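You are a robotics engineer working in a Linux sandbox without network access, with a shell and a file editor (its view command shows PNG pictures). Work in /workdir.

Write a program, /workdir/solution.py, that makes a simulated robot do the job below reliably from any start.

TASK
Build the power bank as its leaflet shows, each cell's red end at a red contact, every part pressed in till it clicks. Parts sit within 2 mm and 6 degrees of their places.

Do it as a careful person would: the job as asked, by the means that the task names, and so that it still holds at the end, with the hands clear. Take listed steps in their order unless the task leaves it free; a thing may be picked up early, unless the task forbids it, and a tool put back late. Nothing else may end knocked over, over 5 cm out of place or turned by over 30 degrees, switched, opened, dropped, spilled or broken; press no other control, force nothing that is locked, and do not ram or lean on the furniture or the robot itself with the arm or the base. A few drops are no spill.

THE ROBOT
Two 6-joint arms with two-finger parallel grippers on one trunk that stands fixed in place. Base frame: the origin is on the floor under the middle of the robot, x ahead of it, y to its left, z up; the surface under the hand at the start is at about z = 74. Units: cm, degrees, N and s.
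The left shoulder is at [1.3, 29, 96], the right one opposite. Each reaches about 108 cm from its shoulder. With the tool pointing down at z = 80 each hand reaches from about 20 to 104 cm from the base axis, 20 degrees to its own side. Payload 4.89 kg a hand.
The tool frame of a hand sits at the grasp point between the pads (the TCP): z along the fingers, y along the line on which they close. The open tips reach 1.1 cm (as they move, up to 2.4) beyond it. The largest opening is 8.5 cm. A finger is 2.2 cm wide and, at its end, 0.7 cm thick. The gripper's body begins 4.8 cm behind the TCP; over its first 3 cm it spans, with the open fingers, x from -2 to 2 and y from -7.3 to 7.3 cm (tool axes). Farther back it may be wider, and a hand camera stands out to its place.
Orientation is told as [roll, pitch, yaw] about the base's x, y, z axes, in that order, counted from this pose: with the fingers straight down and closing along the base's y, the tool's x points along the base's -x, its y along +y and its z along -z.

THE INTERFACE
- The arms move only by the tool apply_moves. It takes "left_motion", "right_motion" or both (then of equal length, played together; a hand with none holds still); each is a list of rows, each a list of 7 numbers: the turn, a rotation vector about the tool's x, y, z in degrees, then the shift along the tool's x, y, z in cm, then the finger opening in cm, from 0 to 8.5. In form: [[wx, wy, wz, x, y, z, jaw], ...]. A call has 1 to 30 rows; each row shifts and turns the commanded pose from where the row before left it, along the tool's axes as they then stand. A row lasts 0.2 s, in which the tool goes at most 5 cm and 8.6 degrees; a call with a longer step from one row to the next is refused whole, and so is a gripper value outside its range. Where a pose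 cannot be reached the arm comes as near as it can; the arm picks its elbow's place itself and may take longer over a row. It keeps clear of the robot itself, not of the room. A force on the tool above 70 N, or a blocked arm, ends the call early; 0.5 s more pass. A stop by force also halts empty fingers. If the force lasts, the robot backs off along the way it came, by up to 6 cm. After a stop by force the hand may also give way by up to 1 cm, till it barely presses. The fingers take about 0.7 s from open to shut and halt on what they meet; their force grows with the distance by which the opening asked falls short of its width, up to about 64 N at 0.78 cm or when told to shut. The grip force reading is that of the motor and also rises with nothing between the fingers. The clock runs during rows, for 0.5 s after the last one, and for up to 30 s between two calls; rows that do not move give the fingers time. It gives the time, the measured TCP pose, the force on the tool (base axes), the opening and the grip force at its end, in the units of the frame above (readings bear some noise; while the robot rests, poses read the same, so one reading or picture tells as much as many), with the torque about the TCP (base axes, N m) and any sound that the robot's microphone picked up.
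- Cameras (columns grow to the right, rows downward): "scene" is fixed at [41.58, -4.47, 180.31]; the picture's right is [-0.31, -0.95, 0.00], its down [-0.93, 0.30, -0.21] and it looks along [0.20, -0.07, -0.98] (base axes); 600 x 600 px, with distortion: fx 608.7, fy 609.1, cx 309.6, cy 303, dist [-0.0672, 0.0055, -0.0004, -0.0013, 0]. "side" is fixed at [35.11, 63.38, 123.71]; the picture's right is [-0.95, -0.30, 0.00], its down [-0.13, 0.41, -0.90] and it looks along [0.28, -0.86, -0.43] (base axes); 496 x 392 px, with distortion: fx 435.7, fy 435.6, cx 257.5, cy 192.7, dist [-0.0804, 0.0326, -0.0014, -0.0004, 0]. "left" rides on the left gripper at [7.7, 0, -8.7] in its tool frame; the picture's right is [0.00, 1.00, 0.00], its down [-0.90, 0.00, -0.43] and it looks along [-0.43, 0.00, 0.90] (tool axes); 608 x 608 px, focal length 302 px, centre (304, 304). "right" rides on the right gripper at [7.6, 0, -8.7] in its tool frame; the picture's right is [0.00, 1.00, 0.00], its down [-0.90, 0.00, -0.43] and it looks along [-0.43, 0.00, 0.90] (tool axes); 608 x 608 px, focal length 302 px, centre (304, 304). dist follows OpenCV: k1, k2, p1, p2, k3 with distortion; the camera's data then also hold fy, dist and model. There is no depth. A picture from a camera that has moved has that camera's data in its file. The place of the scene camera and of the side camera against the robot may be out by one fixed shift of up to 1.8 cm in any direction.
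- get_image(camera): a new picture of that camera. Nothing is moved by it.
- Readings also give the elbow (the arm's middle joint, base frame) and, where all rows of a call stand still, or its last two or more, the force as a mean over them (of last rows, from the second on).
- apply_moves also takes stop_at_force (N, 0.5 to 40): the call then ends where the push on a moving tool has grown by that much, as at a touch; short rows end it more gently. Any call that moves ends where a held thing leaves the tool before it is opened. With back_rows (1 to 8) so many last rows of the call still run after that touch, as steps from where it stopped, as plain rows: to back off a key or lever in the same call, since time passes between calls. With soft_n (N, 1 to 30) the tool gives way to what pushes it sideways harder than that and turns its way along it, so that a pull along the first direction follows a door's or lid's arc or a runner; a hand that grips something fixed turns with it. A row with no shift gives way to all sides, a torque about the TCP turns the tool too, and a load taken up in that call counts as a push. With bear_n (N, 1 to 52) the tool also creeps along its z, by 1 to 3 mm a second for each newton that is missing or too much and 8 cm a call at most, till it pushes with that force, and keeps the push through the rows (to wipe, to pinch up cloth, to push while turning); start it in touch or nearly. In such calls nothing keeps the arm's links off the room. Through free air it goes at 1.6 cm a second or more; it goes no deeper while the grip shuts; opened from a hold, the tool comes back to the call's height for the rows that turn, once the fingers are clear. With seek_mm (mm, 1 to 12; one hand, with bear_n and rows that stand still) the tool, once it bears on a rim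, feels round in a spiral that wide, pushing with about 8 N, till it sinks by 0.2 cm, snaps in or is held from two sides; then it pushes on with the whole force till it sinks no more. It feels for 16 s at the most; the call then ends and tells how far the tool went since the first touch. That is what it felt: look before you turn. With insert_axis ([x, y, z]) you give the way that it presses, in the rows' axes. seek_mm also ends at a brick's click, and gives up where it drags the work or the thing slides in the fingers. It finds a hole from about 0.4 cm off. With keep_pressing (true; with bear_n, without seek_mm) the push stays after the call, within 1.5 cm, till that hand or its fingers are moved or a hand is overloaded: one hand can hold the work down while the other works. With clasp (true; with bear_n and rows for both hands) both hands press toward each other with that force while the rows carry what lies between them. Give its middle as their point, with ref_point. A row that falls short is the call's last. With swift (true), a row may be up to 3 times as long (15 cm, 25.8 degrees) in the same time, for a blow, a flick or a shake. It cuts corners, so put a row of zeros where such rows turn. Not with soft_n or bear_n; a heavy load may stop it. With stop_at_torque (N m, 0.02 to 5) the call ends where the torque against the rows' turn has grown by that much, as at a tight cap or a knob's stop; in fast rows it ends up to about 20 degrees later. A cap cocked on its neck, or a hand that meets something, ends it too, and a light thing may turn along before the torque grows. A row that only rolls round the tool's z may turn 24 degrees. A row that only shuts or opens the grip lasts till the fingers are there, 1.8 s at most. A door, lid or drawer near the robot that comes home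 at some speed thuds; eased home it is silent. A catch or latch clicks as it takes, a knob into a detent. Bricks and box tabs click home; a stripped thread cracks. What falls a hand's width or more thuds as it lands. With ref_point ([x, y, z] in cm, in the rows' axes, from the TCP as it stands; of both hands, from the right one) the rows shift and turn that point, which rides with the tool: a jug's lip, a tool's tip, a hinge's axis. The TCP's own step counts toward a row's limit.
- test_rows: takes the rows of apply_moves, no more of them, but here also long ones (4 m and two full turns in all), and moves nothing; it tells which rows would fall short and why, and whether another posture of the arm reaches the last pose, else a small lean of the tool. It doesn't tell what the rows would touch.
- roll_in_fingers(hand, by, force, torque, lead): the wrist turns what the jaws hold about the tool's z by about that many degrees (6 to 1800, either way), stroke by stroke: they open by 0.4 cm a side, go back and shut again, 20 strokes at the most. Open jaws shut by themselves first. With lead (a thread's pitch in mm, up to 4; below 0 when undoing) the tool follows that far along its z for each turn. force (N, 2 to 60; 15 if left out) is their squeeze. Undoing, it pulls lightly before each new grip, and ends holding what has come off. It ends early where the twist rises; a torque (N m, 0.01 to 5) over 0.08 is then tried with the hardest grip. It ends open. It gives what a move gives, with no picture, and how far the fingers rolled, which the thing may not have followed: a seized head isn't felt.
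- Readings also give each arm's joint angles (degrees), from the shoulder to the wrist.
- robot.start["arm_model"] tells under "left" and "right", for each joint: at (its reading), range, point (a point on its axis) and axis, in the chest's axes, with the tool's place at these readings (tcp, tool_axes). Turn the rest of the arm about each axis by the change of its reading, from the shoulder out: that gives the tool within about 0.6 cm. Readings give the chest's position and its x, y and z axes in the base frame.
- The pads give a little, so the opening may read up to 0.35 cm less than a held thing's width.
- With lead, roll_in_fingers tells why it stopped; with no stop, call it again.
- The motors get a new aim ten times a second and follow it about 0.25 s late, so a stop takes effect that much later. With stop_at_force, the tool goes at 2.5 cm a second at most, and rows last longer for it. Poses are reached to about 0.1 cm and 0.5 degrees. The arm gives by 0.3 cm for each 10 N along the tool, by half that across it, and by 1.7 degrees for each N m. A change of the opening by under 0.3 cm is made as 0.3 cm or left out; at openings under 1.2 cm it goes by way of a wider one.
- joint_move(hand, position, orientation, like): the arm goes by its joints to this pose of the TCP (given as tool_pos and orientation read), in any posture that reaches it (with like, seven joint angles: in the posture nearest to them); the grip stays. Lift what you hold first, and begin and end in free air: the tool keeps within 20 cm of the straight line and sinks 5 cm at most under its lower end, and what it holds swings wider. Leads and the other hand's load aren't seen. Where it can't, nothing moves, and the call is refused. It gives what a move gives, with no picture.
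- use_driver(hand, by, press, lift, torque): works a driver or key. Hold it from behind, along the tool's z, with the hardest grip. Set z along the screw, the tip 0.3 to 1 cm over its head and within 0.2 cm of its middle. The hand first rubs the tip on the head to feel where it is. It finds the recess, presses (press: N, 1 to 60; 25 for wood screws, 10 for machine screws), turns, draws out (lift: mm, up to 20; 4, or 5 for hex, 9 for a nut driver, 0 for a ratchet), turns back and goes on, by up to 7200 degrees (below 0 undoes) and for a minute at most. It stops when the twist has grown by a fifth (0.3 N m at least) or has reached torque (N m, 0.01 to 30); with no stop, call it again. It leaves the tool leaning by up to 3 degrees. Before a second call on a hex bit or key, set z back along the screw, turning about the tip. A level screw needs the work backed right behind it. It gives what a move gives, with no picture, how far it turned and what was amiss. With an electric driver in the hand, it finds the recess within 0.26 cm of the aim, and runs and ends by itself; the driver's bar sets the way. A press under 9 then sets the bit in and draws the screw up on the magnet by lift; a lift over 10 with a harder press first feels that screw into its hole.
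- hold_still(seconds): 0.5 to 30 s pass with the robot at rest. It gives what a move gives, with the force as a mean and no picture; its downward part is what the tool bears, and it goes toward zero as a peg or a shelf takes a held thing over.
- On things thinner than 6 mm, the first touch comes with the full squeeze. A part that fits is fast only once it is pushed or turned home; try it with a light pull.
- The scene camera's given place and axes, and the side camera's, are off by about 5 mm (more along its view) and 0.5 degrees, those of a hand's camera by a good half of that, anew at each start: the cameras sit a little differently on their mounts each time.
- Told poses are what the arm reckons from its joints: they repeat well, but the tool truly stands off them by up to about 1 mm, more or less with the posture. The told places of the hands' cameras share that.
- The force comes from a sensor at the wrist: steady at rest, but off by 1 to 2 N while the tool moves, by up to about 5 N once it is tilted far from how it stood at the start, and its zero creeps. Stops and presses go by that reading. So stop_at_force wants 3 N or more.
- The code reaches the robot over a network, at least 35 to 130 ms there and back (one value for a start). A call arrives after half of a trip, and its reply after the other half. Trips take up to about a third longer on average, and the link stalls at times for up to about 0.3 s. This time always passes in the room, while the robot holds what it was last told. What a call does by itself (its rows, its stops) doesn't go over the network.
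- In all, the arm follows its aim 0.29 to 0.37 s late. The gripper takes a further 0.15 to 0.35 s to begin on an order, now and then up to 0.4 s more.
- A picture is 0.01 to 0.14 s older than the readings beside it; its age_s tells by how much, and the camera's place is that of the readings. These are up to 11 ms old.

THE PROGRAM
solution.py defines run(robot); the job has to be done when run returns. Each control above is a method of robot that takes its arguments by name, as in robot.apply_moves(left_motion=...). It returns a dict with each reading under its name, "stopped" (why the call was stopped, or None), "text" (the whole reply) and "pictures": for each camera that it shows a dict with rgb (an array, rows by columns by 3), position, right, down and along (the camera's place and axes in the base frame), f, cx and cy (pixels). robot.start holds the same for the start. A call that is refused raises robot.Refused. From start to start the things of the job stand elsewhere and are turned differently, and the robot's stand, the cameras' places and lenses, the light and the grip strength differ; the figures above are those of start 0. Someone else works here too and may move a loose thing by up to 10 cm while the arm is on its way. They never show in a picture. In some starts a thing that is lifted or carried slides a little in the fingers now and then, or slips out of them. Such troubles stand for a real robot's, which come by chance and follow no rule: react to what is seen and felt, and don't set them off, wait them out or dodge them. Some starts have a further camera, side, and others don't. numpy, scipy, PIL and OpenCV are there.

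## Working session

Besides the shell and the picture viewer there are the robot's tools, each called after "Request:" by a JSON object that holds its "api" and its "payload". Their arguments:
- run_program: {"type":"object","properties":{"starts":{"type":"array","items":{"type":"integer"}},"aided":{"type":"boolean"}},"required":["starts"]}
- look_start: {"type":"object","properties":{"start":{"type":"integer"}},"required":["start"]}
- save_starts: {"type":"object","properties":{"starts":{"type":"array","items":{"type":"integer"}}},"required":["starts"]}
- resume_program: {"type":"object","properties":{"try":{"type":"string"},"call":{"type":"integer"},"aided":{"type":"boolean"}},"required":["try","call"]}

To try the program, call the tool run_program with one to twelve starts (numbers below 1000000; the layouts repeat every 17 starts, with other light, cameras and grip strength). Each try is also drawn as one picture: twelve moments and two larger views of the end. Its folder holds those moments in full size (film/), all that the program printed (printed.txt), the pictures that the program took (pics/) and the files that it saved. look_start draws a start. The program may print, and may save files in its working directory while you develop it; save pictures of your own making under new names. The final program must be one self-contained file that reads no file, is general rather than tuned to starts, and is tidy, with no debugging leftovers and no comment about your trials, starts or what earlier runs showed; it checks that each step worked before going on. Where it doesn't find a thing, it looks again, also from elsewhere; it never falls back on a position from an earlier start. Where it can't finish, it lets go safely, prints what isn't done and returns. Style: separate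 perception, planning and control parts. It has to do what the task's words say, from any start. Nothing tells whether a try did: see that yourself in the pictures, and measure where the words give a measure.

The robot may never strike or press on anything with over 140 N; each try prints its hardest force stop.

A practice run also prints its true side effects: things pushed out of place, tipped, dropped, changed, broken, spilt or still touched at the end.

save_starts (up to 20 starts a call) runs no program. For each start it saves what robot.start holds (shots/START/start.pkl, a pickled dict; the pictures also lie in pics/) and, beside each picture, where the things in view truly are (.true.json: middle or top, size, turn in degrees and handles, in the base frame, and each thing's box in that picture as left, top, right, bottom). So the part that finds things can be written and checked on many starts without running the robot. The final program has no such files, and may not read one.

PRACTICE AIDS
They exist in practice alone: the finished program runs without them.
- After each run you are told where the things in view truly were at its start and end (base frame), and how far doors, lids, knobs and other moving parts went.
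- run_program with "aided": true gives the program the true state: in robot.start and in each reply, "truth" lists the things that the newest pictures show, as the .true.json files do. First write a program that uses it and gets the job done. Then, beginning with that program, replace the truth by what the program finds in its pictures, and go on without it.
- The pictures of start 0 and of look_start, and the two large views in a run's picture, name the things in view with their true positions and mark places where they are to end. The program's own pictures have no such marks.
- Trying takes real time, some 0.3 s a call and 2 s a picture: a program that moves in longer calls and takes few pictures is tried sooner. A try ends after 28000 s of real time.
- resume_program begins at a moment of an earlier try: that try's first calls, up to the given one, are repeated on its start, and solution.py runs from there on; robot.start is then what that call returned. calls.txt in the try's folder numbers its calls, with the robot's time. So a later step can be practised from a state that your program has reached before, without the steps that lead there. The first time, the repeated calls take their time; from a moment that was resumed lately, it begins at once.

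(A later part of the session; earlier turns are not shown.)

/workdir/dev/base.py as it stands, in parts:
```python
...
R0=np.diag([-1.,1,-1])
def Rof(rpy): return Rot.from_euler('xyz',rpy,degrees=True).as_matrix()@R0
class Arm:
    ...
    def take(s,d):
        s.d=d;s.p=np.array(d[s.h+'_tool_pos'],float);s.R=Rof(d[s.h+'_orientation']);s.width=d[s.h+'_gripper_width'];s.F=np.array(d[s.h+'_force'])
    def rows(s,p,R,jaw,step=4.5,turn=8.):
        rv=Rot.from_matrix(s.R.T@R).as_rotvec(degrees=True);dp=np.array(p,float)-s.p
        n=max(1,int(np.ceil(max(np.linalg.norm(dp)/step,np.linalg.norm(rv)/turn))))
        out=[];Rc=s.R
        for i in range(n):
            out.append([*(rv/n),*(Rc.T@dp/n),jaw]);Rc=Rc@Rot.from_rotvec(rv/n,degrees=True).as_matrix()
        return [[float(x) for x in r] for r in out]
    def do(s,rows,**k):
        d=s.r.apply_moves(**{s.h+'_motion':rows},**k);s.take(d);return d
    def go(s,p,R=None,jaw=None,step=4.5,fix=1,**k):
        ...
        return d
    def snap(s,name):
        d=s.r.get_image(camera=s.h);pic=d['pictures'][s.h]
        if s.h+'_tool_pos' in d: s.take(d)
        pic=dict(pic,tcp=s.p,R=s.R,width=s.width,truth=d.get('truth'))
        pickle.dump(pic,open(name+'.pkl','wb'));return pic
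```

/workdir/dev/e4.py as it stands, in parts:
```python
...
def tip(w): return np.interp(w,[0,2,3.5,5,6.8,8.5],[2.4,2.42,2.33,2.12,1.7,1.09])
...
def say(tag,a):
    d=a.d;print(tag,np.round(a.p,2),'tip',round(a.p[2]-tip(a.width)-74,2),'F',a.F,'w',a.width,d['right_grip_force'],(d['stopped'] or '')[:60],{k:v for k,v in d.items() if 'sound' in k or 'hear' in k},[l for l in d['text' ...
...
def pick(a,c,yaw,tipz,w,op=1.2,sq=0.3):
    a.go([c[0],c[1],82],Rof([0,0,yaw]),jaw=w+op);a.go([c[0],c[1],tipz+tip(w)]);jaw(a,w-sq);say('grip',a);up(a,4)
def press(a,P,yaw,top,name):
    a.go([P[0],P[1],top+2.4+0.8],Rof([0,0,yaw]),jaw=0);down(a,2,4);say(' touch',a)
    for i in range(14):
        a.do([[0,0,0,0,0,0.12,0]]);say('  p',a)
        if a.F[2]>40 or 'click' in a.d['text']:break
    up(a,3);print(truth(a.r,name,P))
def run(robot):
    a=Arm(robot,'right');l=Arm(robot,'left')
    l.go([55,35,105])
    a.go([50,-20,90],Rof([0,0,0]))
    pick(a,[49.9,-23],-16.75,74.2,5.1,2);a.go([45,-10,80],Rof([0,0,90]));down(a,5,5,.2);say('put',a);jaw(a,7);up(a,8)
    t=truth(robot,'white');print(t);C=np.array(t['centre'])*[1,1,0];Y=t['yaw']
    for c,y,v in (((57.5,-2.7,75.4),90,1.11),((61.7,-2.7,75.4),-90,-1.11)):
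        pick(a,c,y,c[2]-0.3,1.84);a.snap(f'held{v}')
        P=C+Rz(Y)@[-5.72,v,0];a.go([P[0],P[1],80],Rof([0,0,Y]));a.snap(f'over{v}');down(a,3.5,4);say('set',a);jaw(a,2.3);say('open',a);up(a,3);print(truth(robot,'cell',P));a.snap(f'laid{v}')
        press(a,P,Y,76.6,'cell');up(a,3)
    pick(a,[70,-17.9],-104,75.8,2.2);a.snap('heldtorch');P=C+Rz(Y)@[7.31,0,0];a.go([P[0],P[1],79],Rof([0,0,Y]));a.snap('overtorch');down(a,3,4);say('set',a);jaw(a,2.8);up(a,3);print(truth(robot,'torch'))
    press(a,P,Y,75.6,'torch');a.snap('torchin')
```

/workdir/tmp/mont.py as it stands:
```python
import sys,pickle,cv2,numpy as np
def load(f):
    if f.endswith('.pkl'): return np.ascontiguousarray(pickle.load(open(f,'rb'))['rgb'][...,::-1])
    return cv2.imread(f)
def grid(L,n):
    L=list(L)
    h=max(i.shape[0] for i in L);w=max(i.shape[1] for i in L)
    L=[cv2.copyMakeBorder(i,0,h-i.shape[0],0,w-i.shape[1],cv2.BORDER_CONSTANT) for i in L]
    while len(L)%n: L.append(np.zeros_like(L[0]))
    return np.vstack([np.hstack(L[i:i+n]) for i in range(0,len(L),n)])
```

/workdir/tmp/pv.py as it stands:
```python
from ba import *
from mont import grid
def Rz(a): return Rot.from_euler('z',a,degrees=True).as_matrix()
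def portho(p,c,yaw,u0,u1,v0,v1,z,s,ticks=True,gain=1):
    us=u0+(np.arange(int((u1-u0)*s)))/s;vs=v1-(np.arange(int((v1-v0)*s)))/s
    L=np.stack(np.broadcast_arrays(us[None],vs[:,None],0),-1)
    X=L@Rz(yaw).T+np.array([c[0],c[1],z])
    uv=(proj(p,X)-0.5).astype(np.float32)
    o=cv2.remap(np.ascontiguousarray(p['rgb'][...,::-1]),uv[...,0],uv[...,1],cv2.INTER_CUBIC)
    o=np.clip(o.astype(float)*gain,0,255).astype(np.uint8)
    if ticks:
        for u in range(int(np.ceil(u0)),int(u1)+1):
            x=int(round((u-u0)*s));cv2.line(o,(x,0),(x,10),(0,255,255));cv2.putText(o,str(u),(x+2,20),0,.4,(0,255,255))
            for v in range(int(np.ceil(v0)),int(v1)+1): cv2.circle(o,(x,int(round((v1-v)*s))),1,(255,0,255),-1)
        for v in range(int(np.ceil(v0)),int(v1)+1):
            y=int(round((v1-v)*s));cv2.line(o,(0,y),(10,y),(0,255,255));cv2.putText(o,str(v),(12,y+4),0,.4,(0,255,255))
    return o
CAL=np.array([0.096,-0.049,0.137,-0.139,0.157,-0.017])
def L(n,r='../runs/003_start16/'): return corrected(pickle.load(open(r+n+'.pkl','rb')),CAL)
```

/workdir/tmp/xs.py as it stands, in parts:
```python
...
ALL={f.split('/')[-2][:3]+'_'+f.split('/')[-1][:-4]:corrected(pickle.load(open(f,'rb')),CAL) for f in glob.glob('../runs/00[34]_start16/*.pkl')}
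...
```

Request:
{"api": "run_program", "payload": {"starts": [16], "aided": true}}

```text
start 16: the program ran to its end; ended at 145 s after 121 calls; force stops 0; side effects: none; picture: runs/005_start16/film.png
truly, at the start (base frame, cm): white bottom shell middle [49.9, -23.0, 74.7], turned 163.0 degrees; grey middle shell middle [55.5, -40.6, 75.2], turned -86.0 degrees; torch module middle [70.0, -17.9, 75.7], turned -104.0 degrees; green control board middle [72.2, -23.6, 75.8], turned -90.0 degrees; charge display middle [75.6, -18.6, 75.7], turned -86.0 degrees; red blade fuse middle [74.4, -28.9, 75.4], turned -96.0 degrees; red blade fuse middle [68.9, -28.3, 75.4], turned -96.0 degrees; teal top cover middle [71.0, -52.1, 74.6], turned -9.0 degrees; smoked window pane middle [73.7, -35.5, 75.4], turned -103.0 degrees; orange power button middle [44.2, -44.8, 74.6], turned -22.0 degrees; green lithium cell middle [48.6, 14.1, 74.9], turned 16.0 degrees; green lithium cell middle [61.7, 6.7, 75.4], turned 90.0 degrees; green lithium cell middle [65.9, 6.7, 75.4], turned -90.0 degrees; green lithium cell middle [79.8, 9.9, 74.9], turned -108.0 degrees; green lithium cell middle [57.5, -2.7, 75.4], turned 90.0 degrees; green lithium cell middle [61.7, -2.7, 75.4], turned -90.0 degrees
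truly, at the end (base frame, cm): white bottom shell middle [45.0, -10.0, 74.7], turned -90.0 degrees; grey middle shell middle [55.5, -40.6, 75.2], turned -86.0 degrees; torch module middle [70.0, -17.9, 75.7], turned -104.0 degrees; green control board middle [72.2, -23.6, 75.8], turned -90.0 degrees; charge display middle [75.6, -18.6, 75.7], turned -86.0 degrees; red blade fuse middle [74.4, -28.9, 75.4], turned -96.0 degrees; red blade fuse middle [68.9, -28.3, 75.4], turned -96.0 degrees; teal top cover middle [71.0, -52.1, 74.6], turned -9.0 degrees; smoked window pane middle [73.7, -35.5, 75.4], turned -103.0 degrees; orange power button middle [44.2, -44.8, 74.6], turned -22.0 degrees; green lithium cell middle [48.6, 14.1, 74.9], turned 16.0 degrees; green lithium cell middle [61.7, 6.7, 75.4], turned 90.0 degrees; green lithium cell middle [65.9, 6.7, 75.4], turned -90.0 degrees; green lithium cell middle [79.8, 9.9, 74.9], turned -108.0 degrees; green lithium cell middle [50.6, -3.4, 75.5], turned -155.0 degrees; green lithium cell middle [61.7, -2.7, 75.4], turned -90.0 degrees
 81.24] tip 4.84 F [-0.2  0.2  0. ] w 0.0 37.0  {} []
  p [55.41 -2.63 81.1 ] tip 4.7 F [-0.3  0.   0.5] w 0.0 37.0  {} []
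  p [55.43 -2.62 81.  ] tip 4.6 F [0.4 0.  0.3] w 0.0 36.8  {} []
  p [55.41 -2.63 80.88] tip 4.48 F [0.  0.2 0.2] w 0.0 36.6  {} []
{'name': 'green lithium cell', 'centre': [50.6, -3.4, 75.5], 'size': [6.5, 1.8, 1.8], 'yaw': -155.0, 'tilt': 12, 'foot_top_z': [73.9, 77.1]}
go [ 70.  -17.9  82. ] err [-14.54  15.2    4.82] [ -2.    -1.84 -53.48] None []
go [ 70.  -17.9  82. ] err [-14.44  15.21   4.82] [ -2.    -1.84 -53.48] None []
go [ 70.   -17.9   78.21] err [-13.91  14.65   8.18] [-0.13 -0.48 -0.5 ] None []
go [ 70.   -17.9   78.21] err [-13.29  14.08   7.79] [-0.61 -0.35 -1.  ] None []
grip [56.71 -3.82 86.  ] tip 9.58 F [ 0.2 -0.5  0.5] w 1.88 0.1  {} []
go [ 45.   -17.31  79.  ] err [11.59 13.5  10.94] [ -2.15  -2.78 -68.47] None []
go [ 45.   -17.31  79.  ] err [11.48 13.52 10.82] [ -2.15  -2.78 -68.47] None []
set [56.5  -3.95 86.91] tip 10.49 F [ 0.1 -0.1  0.8] w 1.88 0.2  {} []
{'name': 'torch module', 'centre': [70.0, -17.9, 75.7], 'size': [2.8, 2.2, 0.9], 'yaw': -104.0, 'tilt': 0, 'foot_top_z': [75.3, 76.2]}
go [ 45.   -17.31  78.8 ] err [11.37 13.38 10.98] [ -2.36  -2.89 -68.47] None []
go [ 45.   -17.31  78.8 ] err [11.25 13.3  10.91] [ -2.36  -2.89 -68.47] None []
 touch [56.28 -4.12 87.71] tip 11.31 F [-0.1 -0.4  0.9] w 0.0 37.1  {} []
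  p [56.27 -4.1  87.62] tip 11.22 F [-0.5 -0.2  1.1] w 0.0 36.8  {} []
  p [56.28 -4.09 87.52] tip 11.12 F [ 0.3 -0.4  0.7] w 0.0 37.0  {} []
  p [56.26 -4.1  87.35] tip 10.95 F [ 0.4 -0.4  0.3] w 0.0 37.1  {} []
  p [56.26 -4.12 87.26] tip 10.86 F [ 0.7 -0.1  0.5] w 0.0 36.7  {} []
  p [56.26 -4.1  87.12] tip 10.72 F [ 0.5 -0.4  0.4] w 0.0 36.8  {} []
  p [56.26 -4.1  87.05] tip 10.65 F [ 0.2 -0.1  1. ] w 0.0 37.1  {} []
  p [56.33 -4.12 86.86] tip 10.46 F [0.4 0.  0.6] w 0.0 36.9  {} []
  p [56.35 -4.13 86.78] tip 10.38 F [0.1 0.1 1.1] w 0.0 36.8  {} []
  p [56.34 -4.13 86.68] tip 10.28 F [ 0.4 -0.2  1.2] w 0.0 36.8  {} []
  p [56.34 -4.12 86.53] tip 10.13 F [0.2 0.  0.4] w 0.0 36.9  {} []
  p [56.36 -4.1  86.41] tip 10.01 F [0.1 0.2 1. ] w 0.0 37.0  {} []
  p [56.36 -4.13 86.3 ] tip 9.9 F [0.2 0.  0.6] w 0.0 37.0  {} []
  p [56.37 -4.18 86.14] tip 9.74 F [0.3 0.  0.7] w 0.0 36.9  {} []
  p [56.37 -4.17 86.04] tip 9.64 F [0.3 0.4 1. ] w 0.0 36.4  {} []
{'name': 'torch module', 'centre': [70.0, -17.9, 75.7], 'size': [2.8, 2.2, 0.9], 'yaw': -104.0, 'tilt': 0, 'foot_top_z': [75.3, 76.2]}
```

```bash
cd /workdir; head -c 1500 runs/005_start16/printed.txt; python - <<'E'
s=open('dev/base.py').read()
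i=s.index("    def rows(");j=s.index("    def do(")
s=s[:i]+'''    def heading(s,p):
        sg=1 if s.h=='right' else -1
        d=np.array(p[:2])-[6,-42*sg]
        return np.degrees(np.arctan2(d[1],d[0])-sg*np.arcsin(min(1,13.4/np.linalg.norm(d))))
    def split(s,p,R):
        z=R[:,2];ax=np.cross([0,0,-1.],z);n=np.linalg.norm(ax)
        lean=ax/max(n,1e-12)*np.arctan2(n,-z[2]);Y=Rot.from_rotvec(-lean).as_matrix()@R@R0
        yaw=np.degrees(np.arctan2(Y[1,0],Y[0,0]));h=s.heading(p-24.19*z)
        return h+(yaw-h+180)%360-180,lean
    def rows(s,p,R,jaw,step=4.5,turn=8.):
        p=np.array(p,float);y0,l0=s.split(s.p,s.R);y1,l1=s.split(p,R)
        n=max(1,int(np.ceil(max(np.linalg.norm(p-s.p)/step,(abs(y1-y0)+np.degrees(np.linalg.norm(l1-l0)))/turn))))
        out=[];Rc=s.R
        for i in range(1,n+1):
            f=i/n;Rn=Rot.from_rotvec(l0+(l1-l0)*f).as_matrix()@Rof([0,0,y0+(y1-y0)*f])
            out.append([*Rot.from_matrix(Rc.T@Rn).as_rotvec(degrees=True),*(Rc.T@(p-s.p)/n),jaw]);Rc=Rn
        return [[float(x) for x in r] for r in out]
'''+s[j:]
s=s.replace("    def snap(","""    def fine(s,p,R=None,n=4,v=False):
        if R is None:R=s.R
        s.go(p,R)
        for i in range(n):
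            e=s.p-p;r=Rot.from_matrix(s.R@R.T).as_rotvec(degrees=True)
            if v: print(' fine',i,np.round(e,2),np.round(r,1),np.round(s.d[s.h+'_joint angles'],1))
            elif np.abs(e).max()<0.025 and np.abs(r).max()<0.15:break
            s.go(p,R)
    def snap(""")
open('dev/base.py','w').write(s)
s=open('dev/e4.py').read()
s=s.replace("a.go([c[0],c[1],tipz+tip(w)])","a.fine([c[0],c[1],tipz+tip(w)],Rof([0,0,yaw]))").replace("a.go([P[0],P[1],8","a.fine([P[0],P[1],8").replace("a.go([P[0],P[1],79","a.fine([P[0],P[1],79")
s=s.replace("    pick(a,[49.9","    for q in ([55,-10,85],[45,-15,80]): a.fine(np.array(q),Rof([0,0,q[0]]),5,True)\n    a.take(robot.hold_still(seconds=2));print(a.p)\n    pick(a,[49.9")
s=s.replace("a.do([[0,0,0,0,0,0.12,0]]);say('  p',a)","a.do([[0,0,0,0,0,0.2,0]]);say('  p',a)").replace("range(14)","range(9)")
open('dev/e4.py','w').write(s)
E
cat dev/base.py dev/e4.py > solution.py
```

```text
grip [ 49.89 -23.    76.3 ] tip 0.2 F [-0.1 -0.2  0.6] w 5.07 17.5  {} []
put [45.02 -9.95 76.29] tip 0.19 F [-0.5 -0.9  1.7] w 5.07 16.5 stopped in row 22 (right hand): the force on the tool change {} []
{'name': 'white bottom shell', 'centre': [45.0, -10.0, 74.7], 'size': [18.6, 5.1, 1.5], 'yaw': -90.0, 'tilt': 0, 'foot_top_z': [74.0, 75.5]}
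grip [57.53 -2.72 77.53] tip 1.11 F [ 0.2 -0.2  0.6] w 1.85 16.2  {} []
go [46.11 -4.28 80.  ] err [4.17 0.66 0.54] [ -0.35  -0.53 -66.8 ] None []
go [46.11 -4.28 80.  ] err [4.1  0.76 0.53] [ -0.44  -0.47 -66.8 ] None []
set [50.25 -3.5  78.17] tip 1.75 F [0.4 0.7 0.7] w 1.85 16.3 stopped in row 23 (right hand): the force on the tool change {} []
open [50.25 -3.5  78.17] tip 1.77 F [0.2 0.5 0.5] w 2.32 0.1  {} []
{'name': 'green lithium cell', 'centre': [50.2, -3.4, 75.5], 'size': [6.5, 1.8, 1.8], 'yaw': -156.0, 'tilt': 13, 'foot_top_z': [73.9, 77.2]}
go [46.11 -4.28 79.8 ] err [4.03 0.76 1.39] [ -0.35  -0.53 -66.3 ] None []
go [46.11 -4.28 79.8 ] err [3.97 0.89 1.4 ] [ -0.35  -0.53 -66.3 ] None []
 touch [50.09 -3.4  79.18] tip 2.78 F [0.2 0.3 0.9] w 0.0 33.2  {} []
  p [50.1  -3.4  79.09] tip 2.69 F [0.5 0.2 1.2] w 0.0 35.3  {} []
  p [50.1  -3.4  79.08] tip 2.68 F [ 0.5 -0.1  3.8] w 0.0 36.1  {} []
  p [50.11 -3.39 79.07] tip 2.67 F [-0.1 -0.7  6.1] w 0.0 36.3  {} []
  p [50.14 -3.45 79.07] tip 2.67 F [-1.1  0.  15.2] w 0.0 36.4  {} []
  p [50.13 -3.4  79.08] tip 2.68 F [-0.3 -1.7 17.2] w 0.0 35.4  {} []
  p [50.16 -3.46 79.09] tip 
```

Request:
{"api": "run_program", "payload": {"starts": [16], "aided": true}}

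```text
start 16: the program ran to its end; ended at 158 s after 139 calls; force stops 0; side effects: none; picture: runs/006_start16/film.png
truly, at the start (base frame, cm): white bottom shell middle [49.9, -23.0, 74.7], turned 163.0 degrees; grey middle shell middle [55.5, -40.6, 75.2], turned -86.0 degrees; torch module middle [70.0, -17.9, 75.7], turned -104.0 degrees; green control board middle [72.2, -23.6, 75.8], turned -90.0 degrees; charge display middle [75.6, -18.6, 75.7], turned -86.0 degrees; red blade fuse middle [74.4, -28.9, 75.4], turned -96.0 degrees; red blade fuse middle [68.9, -28.3, 75.4], turned -96.0 degrees; teal top cover middle [71.0, -52.1, 74.6], turned -9.0 degrees; smoked window pane middle [73.7, -35.5, 75.4], turned -103.0 degrees; orange power button middle [44.2, -44.8, 74.6], turned -22.0 degrees; green lithium cell middle [48.6, 14.1, 74.9], turned 16.0 degrees; green lithium cell middle [61.7, 6.7, 75.4], turned 90.0 degrees; green lithium cell middle [65.9, 6.7, 75.4], turned -90.0 degrees; green lithium cell middle [79.8, 9.9, 74.9], turned -108.0 degrees; green lithium cell middle [57.5, -2.7, 75.4], turned 90.0 degrees; green lithium cell middle [61.7, -2.7, 75.4], turned -90.0 degrees
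truly, at the end (base frame, cm): white bottom shell middle [45.3, -10.0, 74.7], turned -91.0 degrees; grey middle shell middle [55.5, -40.6, 75.2], turned -86.0 degrees; torch module middle [45.2, -17.3, 74.7], turned -91.0 degrees; green control board middle [72.2, -23.6, 75.8], turned -90.0 degrees; charge display middle [75.6, -18.6, 75.7], turned -86.0 degrees; red blade fuse middle [74.4, -28.9, 75.4], turned -96.0 degrees; red blade fuse middle [68.9, -28.3, 75.4], turned -96.0 degrees; teal top cover middle [71.0, -52.1, 74.6], turned -9.0 degrees; smoked window pane middle [73.7, -35.5, 75.4], turned -103.0 degrees; green lithium cell middle [48.6, 14.1, 74.9], turned 16.0 degrees; green lithium cell middle [61.7, 6.7, 75.4], turned 90.0 degrees; green lithium cell middle [65.9, 6.7, 75.4], turned -90.0 degrees; green lithium cell middle [79.8, 9.9, 74.9], turned -108.0 degrees; green lithium cell middle [46.6, -4.4, 75.2], turned -91.0 degrees; green lithium cell middle [44.3, -4.3, 75.2], turned -91.0 degrees; green lithium cell middle [66.0, -2.7, 75.4], turned 90.0 degrees
1.1] w 2.32 0.4  {} []
{'name': 'green lithium cell', 'centre': [44.3, -4.3, 75.9], 'size': [6.5, 1.8, 1.8], 'yaw': -91.0, 'tilt': 1, 'foot_top_z': [75.0, 76.8]}
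 touch [44.05 -4.22 79.09] tip 2.69 F [ 0.4 -0.4  0.3] w 0.0 33.4 stopped in row 11 (right hand): the force on the tool change {} []
  p [43.98 -4.23 79.07] tip 2.67 F [ 0.1 -1.3  4.5] w 0.0 33.9  {} []
  p [44.08 -4.19 78.94] tip 2.54 F [ 1.2 -1.9  6.2] w 0.0 33.9  {} []
  p [44.1  -4.19 78.93] tip 2.53 F [ 0.6 -2.6  9.3] w 0.0 33.6  {} []
  p [44.09 -4.2  78.62] tip 2.22 F [1.1 0.7 5.5] w 0.0 33.4  {} []
  p [44.05 -4.21 78.45] tip 2.05 F [ 1.3 -2.   8.2] w 0.0 33.6  {'heard': 'snap'} []
  p [44.05 -4.21 78.44] tip 2.04 F [ 0.5  0.4 11.7] w 0.0 33.5  {} []
  p [44.08 -4.2  78.43] tip 2.03 F [ 0.5 -0.2 17.1] w 0.0 33.1  {} []
  p [44.09 -4.19 78.42] tip 2.02 F [-1.3 -0.7 21.8] w 0.0 33.1  {} []
  p [44.09 -4.18 78.4 ] tip 2.0 F [-2.2 -1.4 26.9] w 0.0 33.6  {} []
go [44.09 -4.18 81.4 ] err [-0.09 -0.09 -1.14] [-0.09  0.4   0.1 ] None []
{'name': 'green lithium cell', 'centre': [44.3, -4.2, 75.2], 'size': [6.5, 1.8, 1.8], 'yaw': -91.0, 'tilt': 12, 'foot_top_z': [74.1, 76.2]}
grip [ 70.02 -17.84  78.2 ] tip 1.79 F [0.2 0.1 0.7] w 2.21 16.9  {} []
set [ 44.87 -17.36  78.21] tip 1.8 F [0.6 0.2 0.4] w 2.21 16.7 stopped in row 11 (right hand): the force on the tool change {} []
{'name': 'torch module', 'centre': [45.0, -17.4, 74.8], 'size': [2.8, 2.2, 0.9], 'yaw': -91.0, 'tilt': 0, 'foot_top_z': [74.4, 75.3]}
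 touch [ 44.96 -17.34  77.67] tip 1.27 F [1.  0.4 0.8] w 0.0 36.0 stopped in row 14 (right hand): the force on the tool change {} []
  p [ 44.97 -17.33  77.66] tip 1.26 F [ 0.2 -0.3  5. ] w 0.0 35.7  {} []
  p [ 44.97 -17.32  77.64] tip 1.24 F [ 0.7 -1.1 10.4] w 0.0 35.2  {} []
  p [ 44.98 -17.31  77.63] tip 1.23 F [-0.6 -1.8 15.2] w 0.0 35.8  {} []
  p [ 44.99 -17.29  77.6 ] tip 1.2 F [-1.5 -2.6 20.9] w 0.0 36.0  {} []
  p [ 45.02 -17.27  77.6 ] tip 1.2 F [-2.3 -2.2 23.5] w 0.0 36.0  {} []
  p [ 45.01 -17.32  77.51] tip 1.11 F [-3.1 -0.5 26.8] w 0.0 36.3  {'heard': 'snap'} []
  p [ 45.04 -17.31  77.5 ] tip 1.1 F [-3.5 -2.6 31.9] w 0.0 36.7  {} []
  p [ 45.07 -17.29  77.51] tip 1.11 F [-4.3 -3.3 37.5] w 0.0 36.0  {} []
  p [ 45.09 -17.28  77.5 ] tip 1.1 F [-2.8 -1.2 42. ] w 0.0 36.0  {} []
go [ 45.09 -17.28  80.5 ] err [-0.17 -0.1  -1.68] [-0.09  0.5  -0.1 ] None []
{'name': 'torch module', 'centre': [45.2, -17.3, 74.7], 'size': [2.8, 2.2, 0.9], 'yaw': -91.0, 'tilt': 0, 'foot_top_z': [74.3, 75.2]}
```

```bash
cd /workdir; head -c 3800 runs/006_start16/printed.txt
```

```text
 fine 0 [-0.08  0.02  0.03] [ 0.1 -0.1  0.1] [ 19.9  23.9   0.  107.  130.9  89.9 -35.2]
 fine 1 [0.02 0.09 0.04] [ 0.2 -0.1 -0. ] [ 19.9  24.    0.  106.8 131.   89.9 -35.1]
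 fine 2 [ 0.05 -0.01 -0.07] [-0.3 -0.   0. ] [ 20.   24.2   0.  106.7 130.7  90.3 -35. ]
 fine 3 [0.05 0.01 0.01] [-0.3 -0.   0. ] [ 20.   24.1   0.  106.6 130.6  90.3 -35. ]
 fine 4 [-0.07  0.01  0.03] [ 0.3  0.4 -0. ] [ 19.8  24.    0.  106.7 130.4  89.6 -35.3]
 fine 0 [-0.02 -0.04 -0.04] [-0.2 -0.2 -0.1] [ 18.4  18.    0.  127.4 145.5  90.2 -26.5]
 fine 1 [ 0.   -0.02 -0.03] [-0.2 -0.1 -0.1] [ 18.4  18.1   0.  127.2 145.3  90.2 -26.5]
 fine 2 [ 0.01 -0.03 -0.03] [0.4 0.4 0.4] [ 18.   18.    0.  127.2 145.1  89.6 -27.4]
 fine 3 [0.   0.05 0.02] [-0.2 -0.2 -0.2] [ 18.5  18.    0.  127.2 145.3  90.3 -26.3]
 fine 4 [0.   0.05 0.02] [ 0.4  0.2 -0.2] [ 18.1  18.    0.  127.2 145.   89.6 -26.7]
[ 44.97 -15.06  80.03]
grip [ 49.91 -23.    76.3 ] tip 0.21 F [ 0.  -0.3  0. ] w 5.12 16.8  {} []
put [45.01 -9.92 76.29] tip 0.2 F [-0.3  0.1  1.7] w 5.12 16.4 stopped in row 22 (right hand): the force on the tool change {} []
{'name': 'white bottom shell', 'centre': [45.0, -10.0, 74.7], 'size': [18.6, 5.1, 1.5], 'yaw': -91.0, 'tilt': 0, 'foot_top_z': [74.0, 75.5]}
grip [57.54 -2.73 77.51] tip 1.09 F [ 0.1 -0.7  0.1] w 1.85 15.9  {} []
set [46.23 -4.29 77.92] tip 1.5 F [ 0.5 -0.2 -0.3] w 1.85 15.8 stopped in row 20 (right hand): the force on the tool change {} []
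open [46.23 -4.29 77.92] tip 1.52 F [ 0.6 -0.5  0.3] w 2.32 0.1  {} []
{'name': 'green lithium cell', 'centre': [46.2, -4.3, 75.8], 'size': [6.5, 1.8, 1.8], 'yaw': -91.0, 'tilt': 2, 'foot_top_z': [74.8, 76.8]}
 touch [46.23 -4.33 79.09] tip 2.69 F [0.5 0.7 1. ] w 0.0 35.3 stopped in row 11 (right hand): the force on the tool change {} []
  p [46.22 -4.33 79.07] tip 2.67 F [-0.3 -0.7  5.2] w 0.0 35.6  {} []
  p [46.27 -4.33 78.99] tip 2.59 F [-0.8 -0.8  9.7] w 0.0 35.7  {} []
  p [46.21 -4.32 78.86] tip 2.46 F [ 0.  -1.1  7.8] w 0.0 35.9  {} []
  p [46.21 -4.33 78.51] tip 2.11 F [ 0.  -0.7  3.7] w 0.0 36.1  {'heard': 'snap'} []
  p [46.22 -4.33 78.46] tip 2.06 F [-1.4 -1.5  9.3] w 0.0 35.9  {} []
  p [46.25 -4.31 78.46] tip 2.06 F [-2.  -2.2 11.9] w 0.0 35.7  {} []
  p [46.25 -4.31 78.44] tip 2.04 F [-1.1 -3.7 16.4] w 0.0 35.5  {} []
  p [46.25 -4.3  78.43] tip 2.03 F [-2.2 -4.2 22. ] w 0.0 35.6  {} []
  p [46.26 -4.29 78.43] tip 2.03 F [-3.1 -5.  26.9] w 0.0 35.9  {} []
go [46.26 -4.29 81.43] err [-0.03 -0.02 -1.2 ] [-0.1  0.2  0.1] None []
{'name': 'green lithium cell', 'centre': [46.2, -4.3, 75.2], 'size': [6.5, 1.8, 1.8], 'yaw': -91.0, 'tilt': 6, 'foot_top_z': [74.2, 76.2]}
grip [61.71 -2.72 77.52] tip 1.1 F [0.5 0.1 0.4] w 1.85 17.2  {} []
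set [44.   -4.28 78.06] tip 1.64 F [-0.5 -0.3  0.8] w 1.85 17.0 stopped in row 18 (right hand): the force on the tool change {} []
open [44.01 -4.28 78.07] tip 1.67 F [ 0.7 -0.5  1.1] w 2.32 0.4  {} []
{'name': 'green lithium cell', 'centre': [44.3, -4.3, 75.9], 'size': [6.5, 1.8, 1.8], 'yaw': -91.0, 'tilt': 1, 'foot_top_z': [75.0, 76.8]}
 touch [44.05 -4.22 79.09] tip 2.69 F [ 0.4 -0.4  0.3] w 0.0 33.4 stopped in row 11 (right hand): the force on the tool change {} []
  p [43.98 -4.23 79.07] tip 2.67 F [ 0.1 -1.3  4.5] w 0.0 33.9  {} []
  p [44.08 -4.19 78.94] tip 2.54 F [ 1.2 -1.9  6.2] w 0.0 33.9  {} []
  p [44.1  -4.19 78.93] tip 2.53 F [ 0.6 -2.6  9.3] w 0.0 33.6  {} []
  p [44.09 -4.2  78.62] tip 2.22 F [1.1 0.7 5.5] w 0.0 33.4  {} []
  p [44.05 -4.21 78.45] tip 2.05 F [ 1.3 -2.   8.2] w 0.0 33.6  {'heard': 'snap'} []
  p [44.05 -4.21 78.44] tip 2.04 F [ 0.5  0.4 11.7] w 0.0 33.5  {} []
  p [44.08 -4.2  78.43] tip 2.03 F [ 0.5 -0.2 17.1] w 0.0 33.1  {} []
  p [44.09 -4.19 78.42] tip 2.02 F [-1.3 -0.7 21.8] w 0.0 33.1  {} []
  p [44.09 -4.18 78.4 ] tip 2.0 F [-2.2 -1.4
```

```bash
cd /workdir
cd tmp; python - <<'E'
from xs import *
parts=dict(torch=((70,-17.9),-104,76.16),board=((72.2,-23.6),-90,76.0),disp=((75.6,-18.6),-86,76.18),fuse=((68.9,-28.3),-96,76.2),pane=((73.7,-35.5),-103,75.58))
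def best(name,c,y,z0,h):
    V=[ALL[f'004_{name}_{k}'] for k in ('-90','0','90','top')]
    zs=np.arange(z0-.4,z0+.4,.02);sc=[]
    for z in zs:
        I=[portho(p,c,y,-h[0],h[0],-h[1],h[1],z,40,False).astype(np.float32) for p in V]
        I=[(i-i.mean((0,1)))/i.std() for i in I];sc.append(np.var(I,0).mean())
    z=zs[np.argmin(sc)];print(name,z-74)
    return z,V
out=[]
for n,(c,y,z) in parts.items():
    z,V=best(n,c,y,z,dict(torch=(1.3,1),board=(1.2,1.2),disp=(1,.8),fuse=(.3,.65),pane=(1.5,1.3))[n])
    if n=='pane': z=75.58
    o=np.median([portho(p,c,y,-1.75,1.75,-2.3,2.3,z,100) for p in V],0).astype(np.uint8);out.append(o)
p=ALL['004_cover_top'];o=portho(p,(71,-52.1),-9,2,9.8,-2.8,2.8,75.3,100,gain=1.5)
o2=portho(ALL['004_btn_0'],(44.2,-44.8),0,-1.5,1.5,-2.8,2.8,75.2,100)
cv2.imwrite('a.png',grid([np.hstack(out),np.hstack([o,o2,np.median([portho(ALL[k],*G,4,9.8,-2.8,2.8,75.6,100,gain=1.5) for k in ('004_gr_top',)],0).astype(np.uint8)])],1))
print(Rz(9)@(p['position']-[71,-52.1,74]),Rz(86)@(ALL['004_gr_top']['position']-[*G[0],74]))
E
```

```text
torch 2.2399999999998954
board 2.079999999999899
disp 2.2199999999999136
fuse 2.0599999999999454
pane 1.559999999999917
[-0.915  8.235 16.282] [ 6.818 -0.529 12.585]
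```

View /workdir/tmp/a.png

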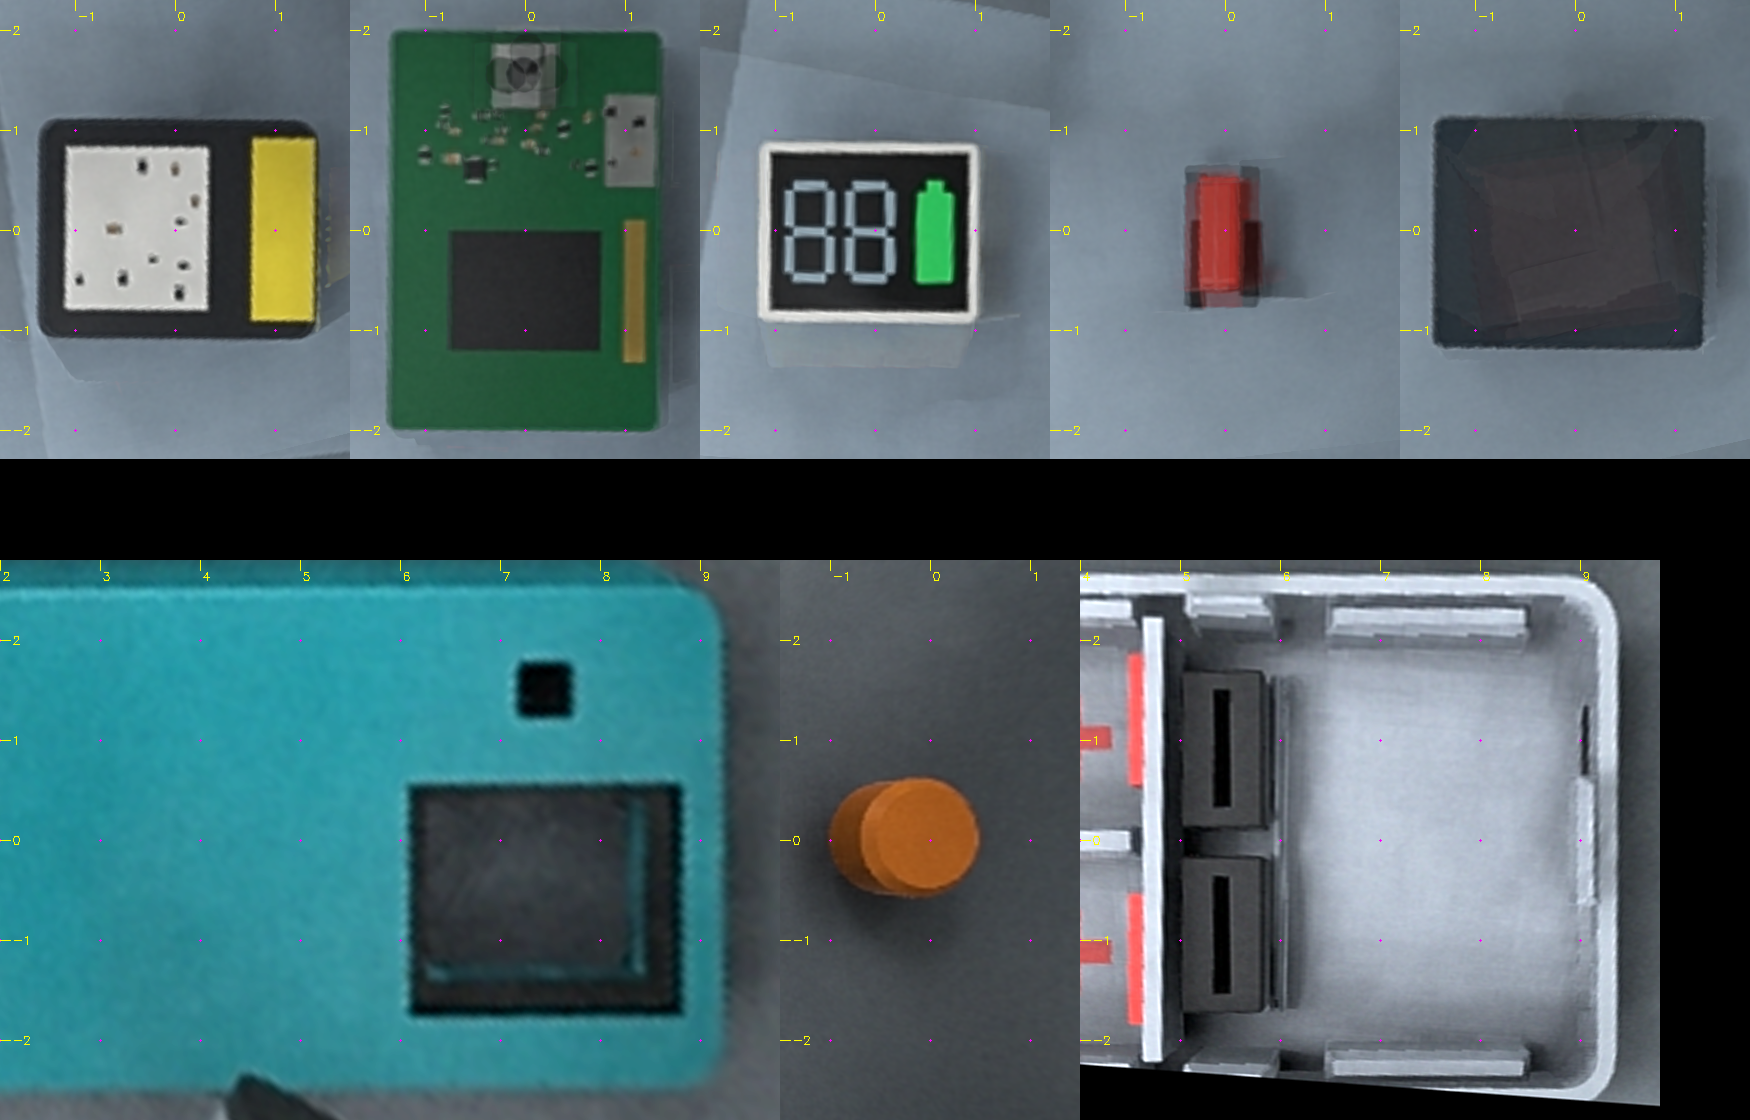

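```bash
cd /workdir
cat > dev/e5.py <<'E'
def Rz(a): return Rot.from_euler('z',a,degrees=True).as_matrix()
def tip(w): return np.interp(w,[0,2,3.5,5,6.8,8.5],[2.4,2.42,2.33,2.12,1.7,1.09])
def run(robot):
    a=Arm(robot,'right');l=Arm(robot,'left');T={}
    def keep(p):
        for t in p['truth']: T[t['name'],tuple(np.round(np.array(t['centre'][:2])))]=t
    l.go([52,12,98]);a.go([52,-36,98]);keep(a.snap('sv_r0'));keep(l.snap('sv_l0'))
    l.go([76,12,98]);a.go([76,-36,98]);keep(a.snap('sv_r1'));keep(l.snap('sv_l1'))
    cells=[t for t in T.values() if 'cell' in t['name']]
    cells.sort(key=lambda t:-min(t['tilt']%180,-t['tilt']%180) if t['centre'][2]>75 else 0)
    for k,t in enumerate(cells[:3]):
        y=(t['yaw']+120)%180-120;l.go([*t['centre'][:2],t['centre'][2]+5.5],Rof([0,0,y]),jaw=3);l.snap(f'cell{k}');l.go(l.p+[0,0,4])
    l.go([50,35,100],Rof([0,0,0]))
    k=0
    for n,w in (('torch',2.2),('display',1.8),('board',4),('fuse',1.1),('pane',2.3),('button',1.2),('white',5.1),('grey',5.1),('cover',5.1)):
        for t in [t for t in T.values() if n in t['name']][:1]:
            c=np.array(t['centre']);y=(t['yaw']+135)%180-135
            if n=='button':y=0
            R=Rof([0,0,y]);p=np.array([c[0],c[1],t['foot_top_z'][1]+4.9])
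            if p[1]<-38: p[1]=-38;p[2]+=2;R=Rof([0,0,-60])
            a.go(p,R,jaw=w+1.2);a.snap(n)
    if abs(robot.start['left_tool_pos'][0]-55.07)<0.01:
        a.go([45,-5,82],Rof([0,0,-90]));log=[];c=np.zeros(3)
        rng=np.random.default_rng(0)
        steps=[(0.02,0,0)]*8+[(-0.02,0,0)]*8+[(0,0.02,0)]*8+[(0,-0.02,0)]*8+[(0,0,0.1)]*8+[(0,0,-0.8),(0,0,0.8)]*3+[(1,0,0),(-1,0,0)]*3+[(0,0,0)]*2
        p0=a.p.copy();R=a.R.copy()
        for s in steps:
            a.do([[0,0,0,*s,a.jaw]]);c+=s
            print(s,np.round(R.T@(a.p-p0)-c,2),np.round(Rot.from_matrix(R.T@a.R).as_rotvec(degrees=True),1),np.delete(a.d['right_joint angles'],2))
        b=[t for t in T.values() if 'button' in t['name']][0]['centre']
        a.go([b[0],b[1]+9,86],Rof([0,0,-90]),jaw=8.5)
        for k,(y,tl) in enumerate(((-90,35),(-135,35))):
            R=Rof([0,-tl,y]);a.go(np.array(b)+Rz(y)@[1,0,6],R);a.snap(f'btnside{k}')
E
cat dev/base.py dev/e5.py > solution.py
```

```text
(no output)
```

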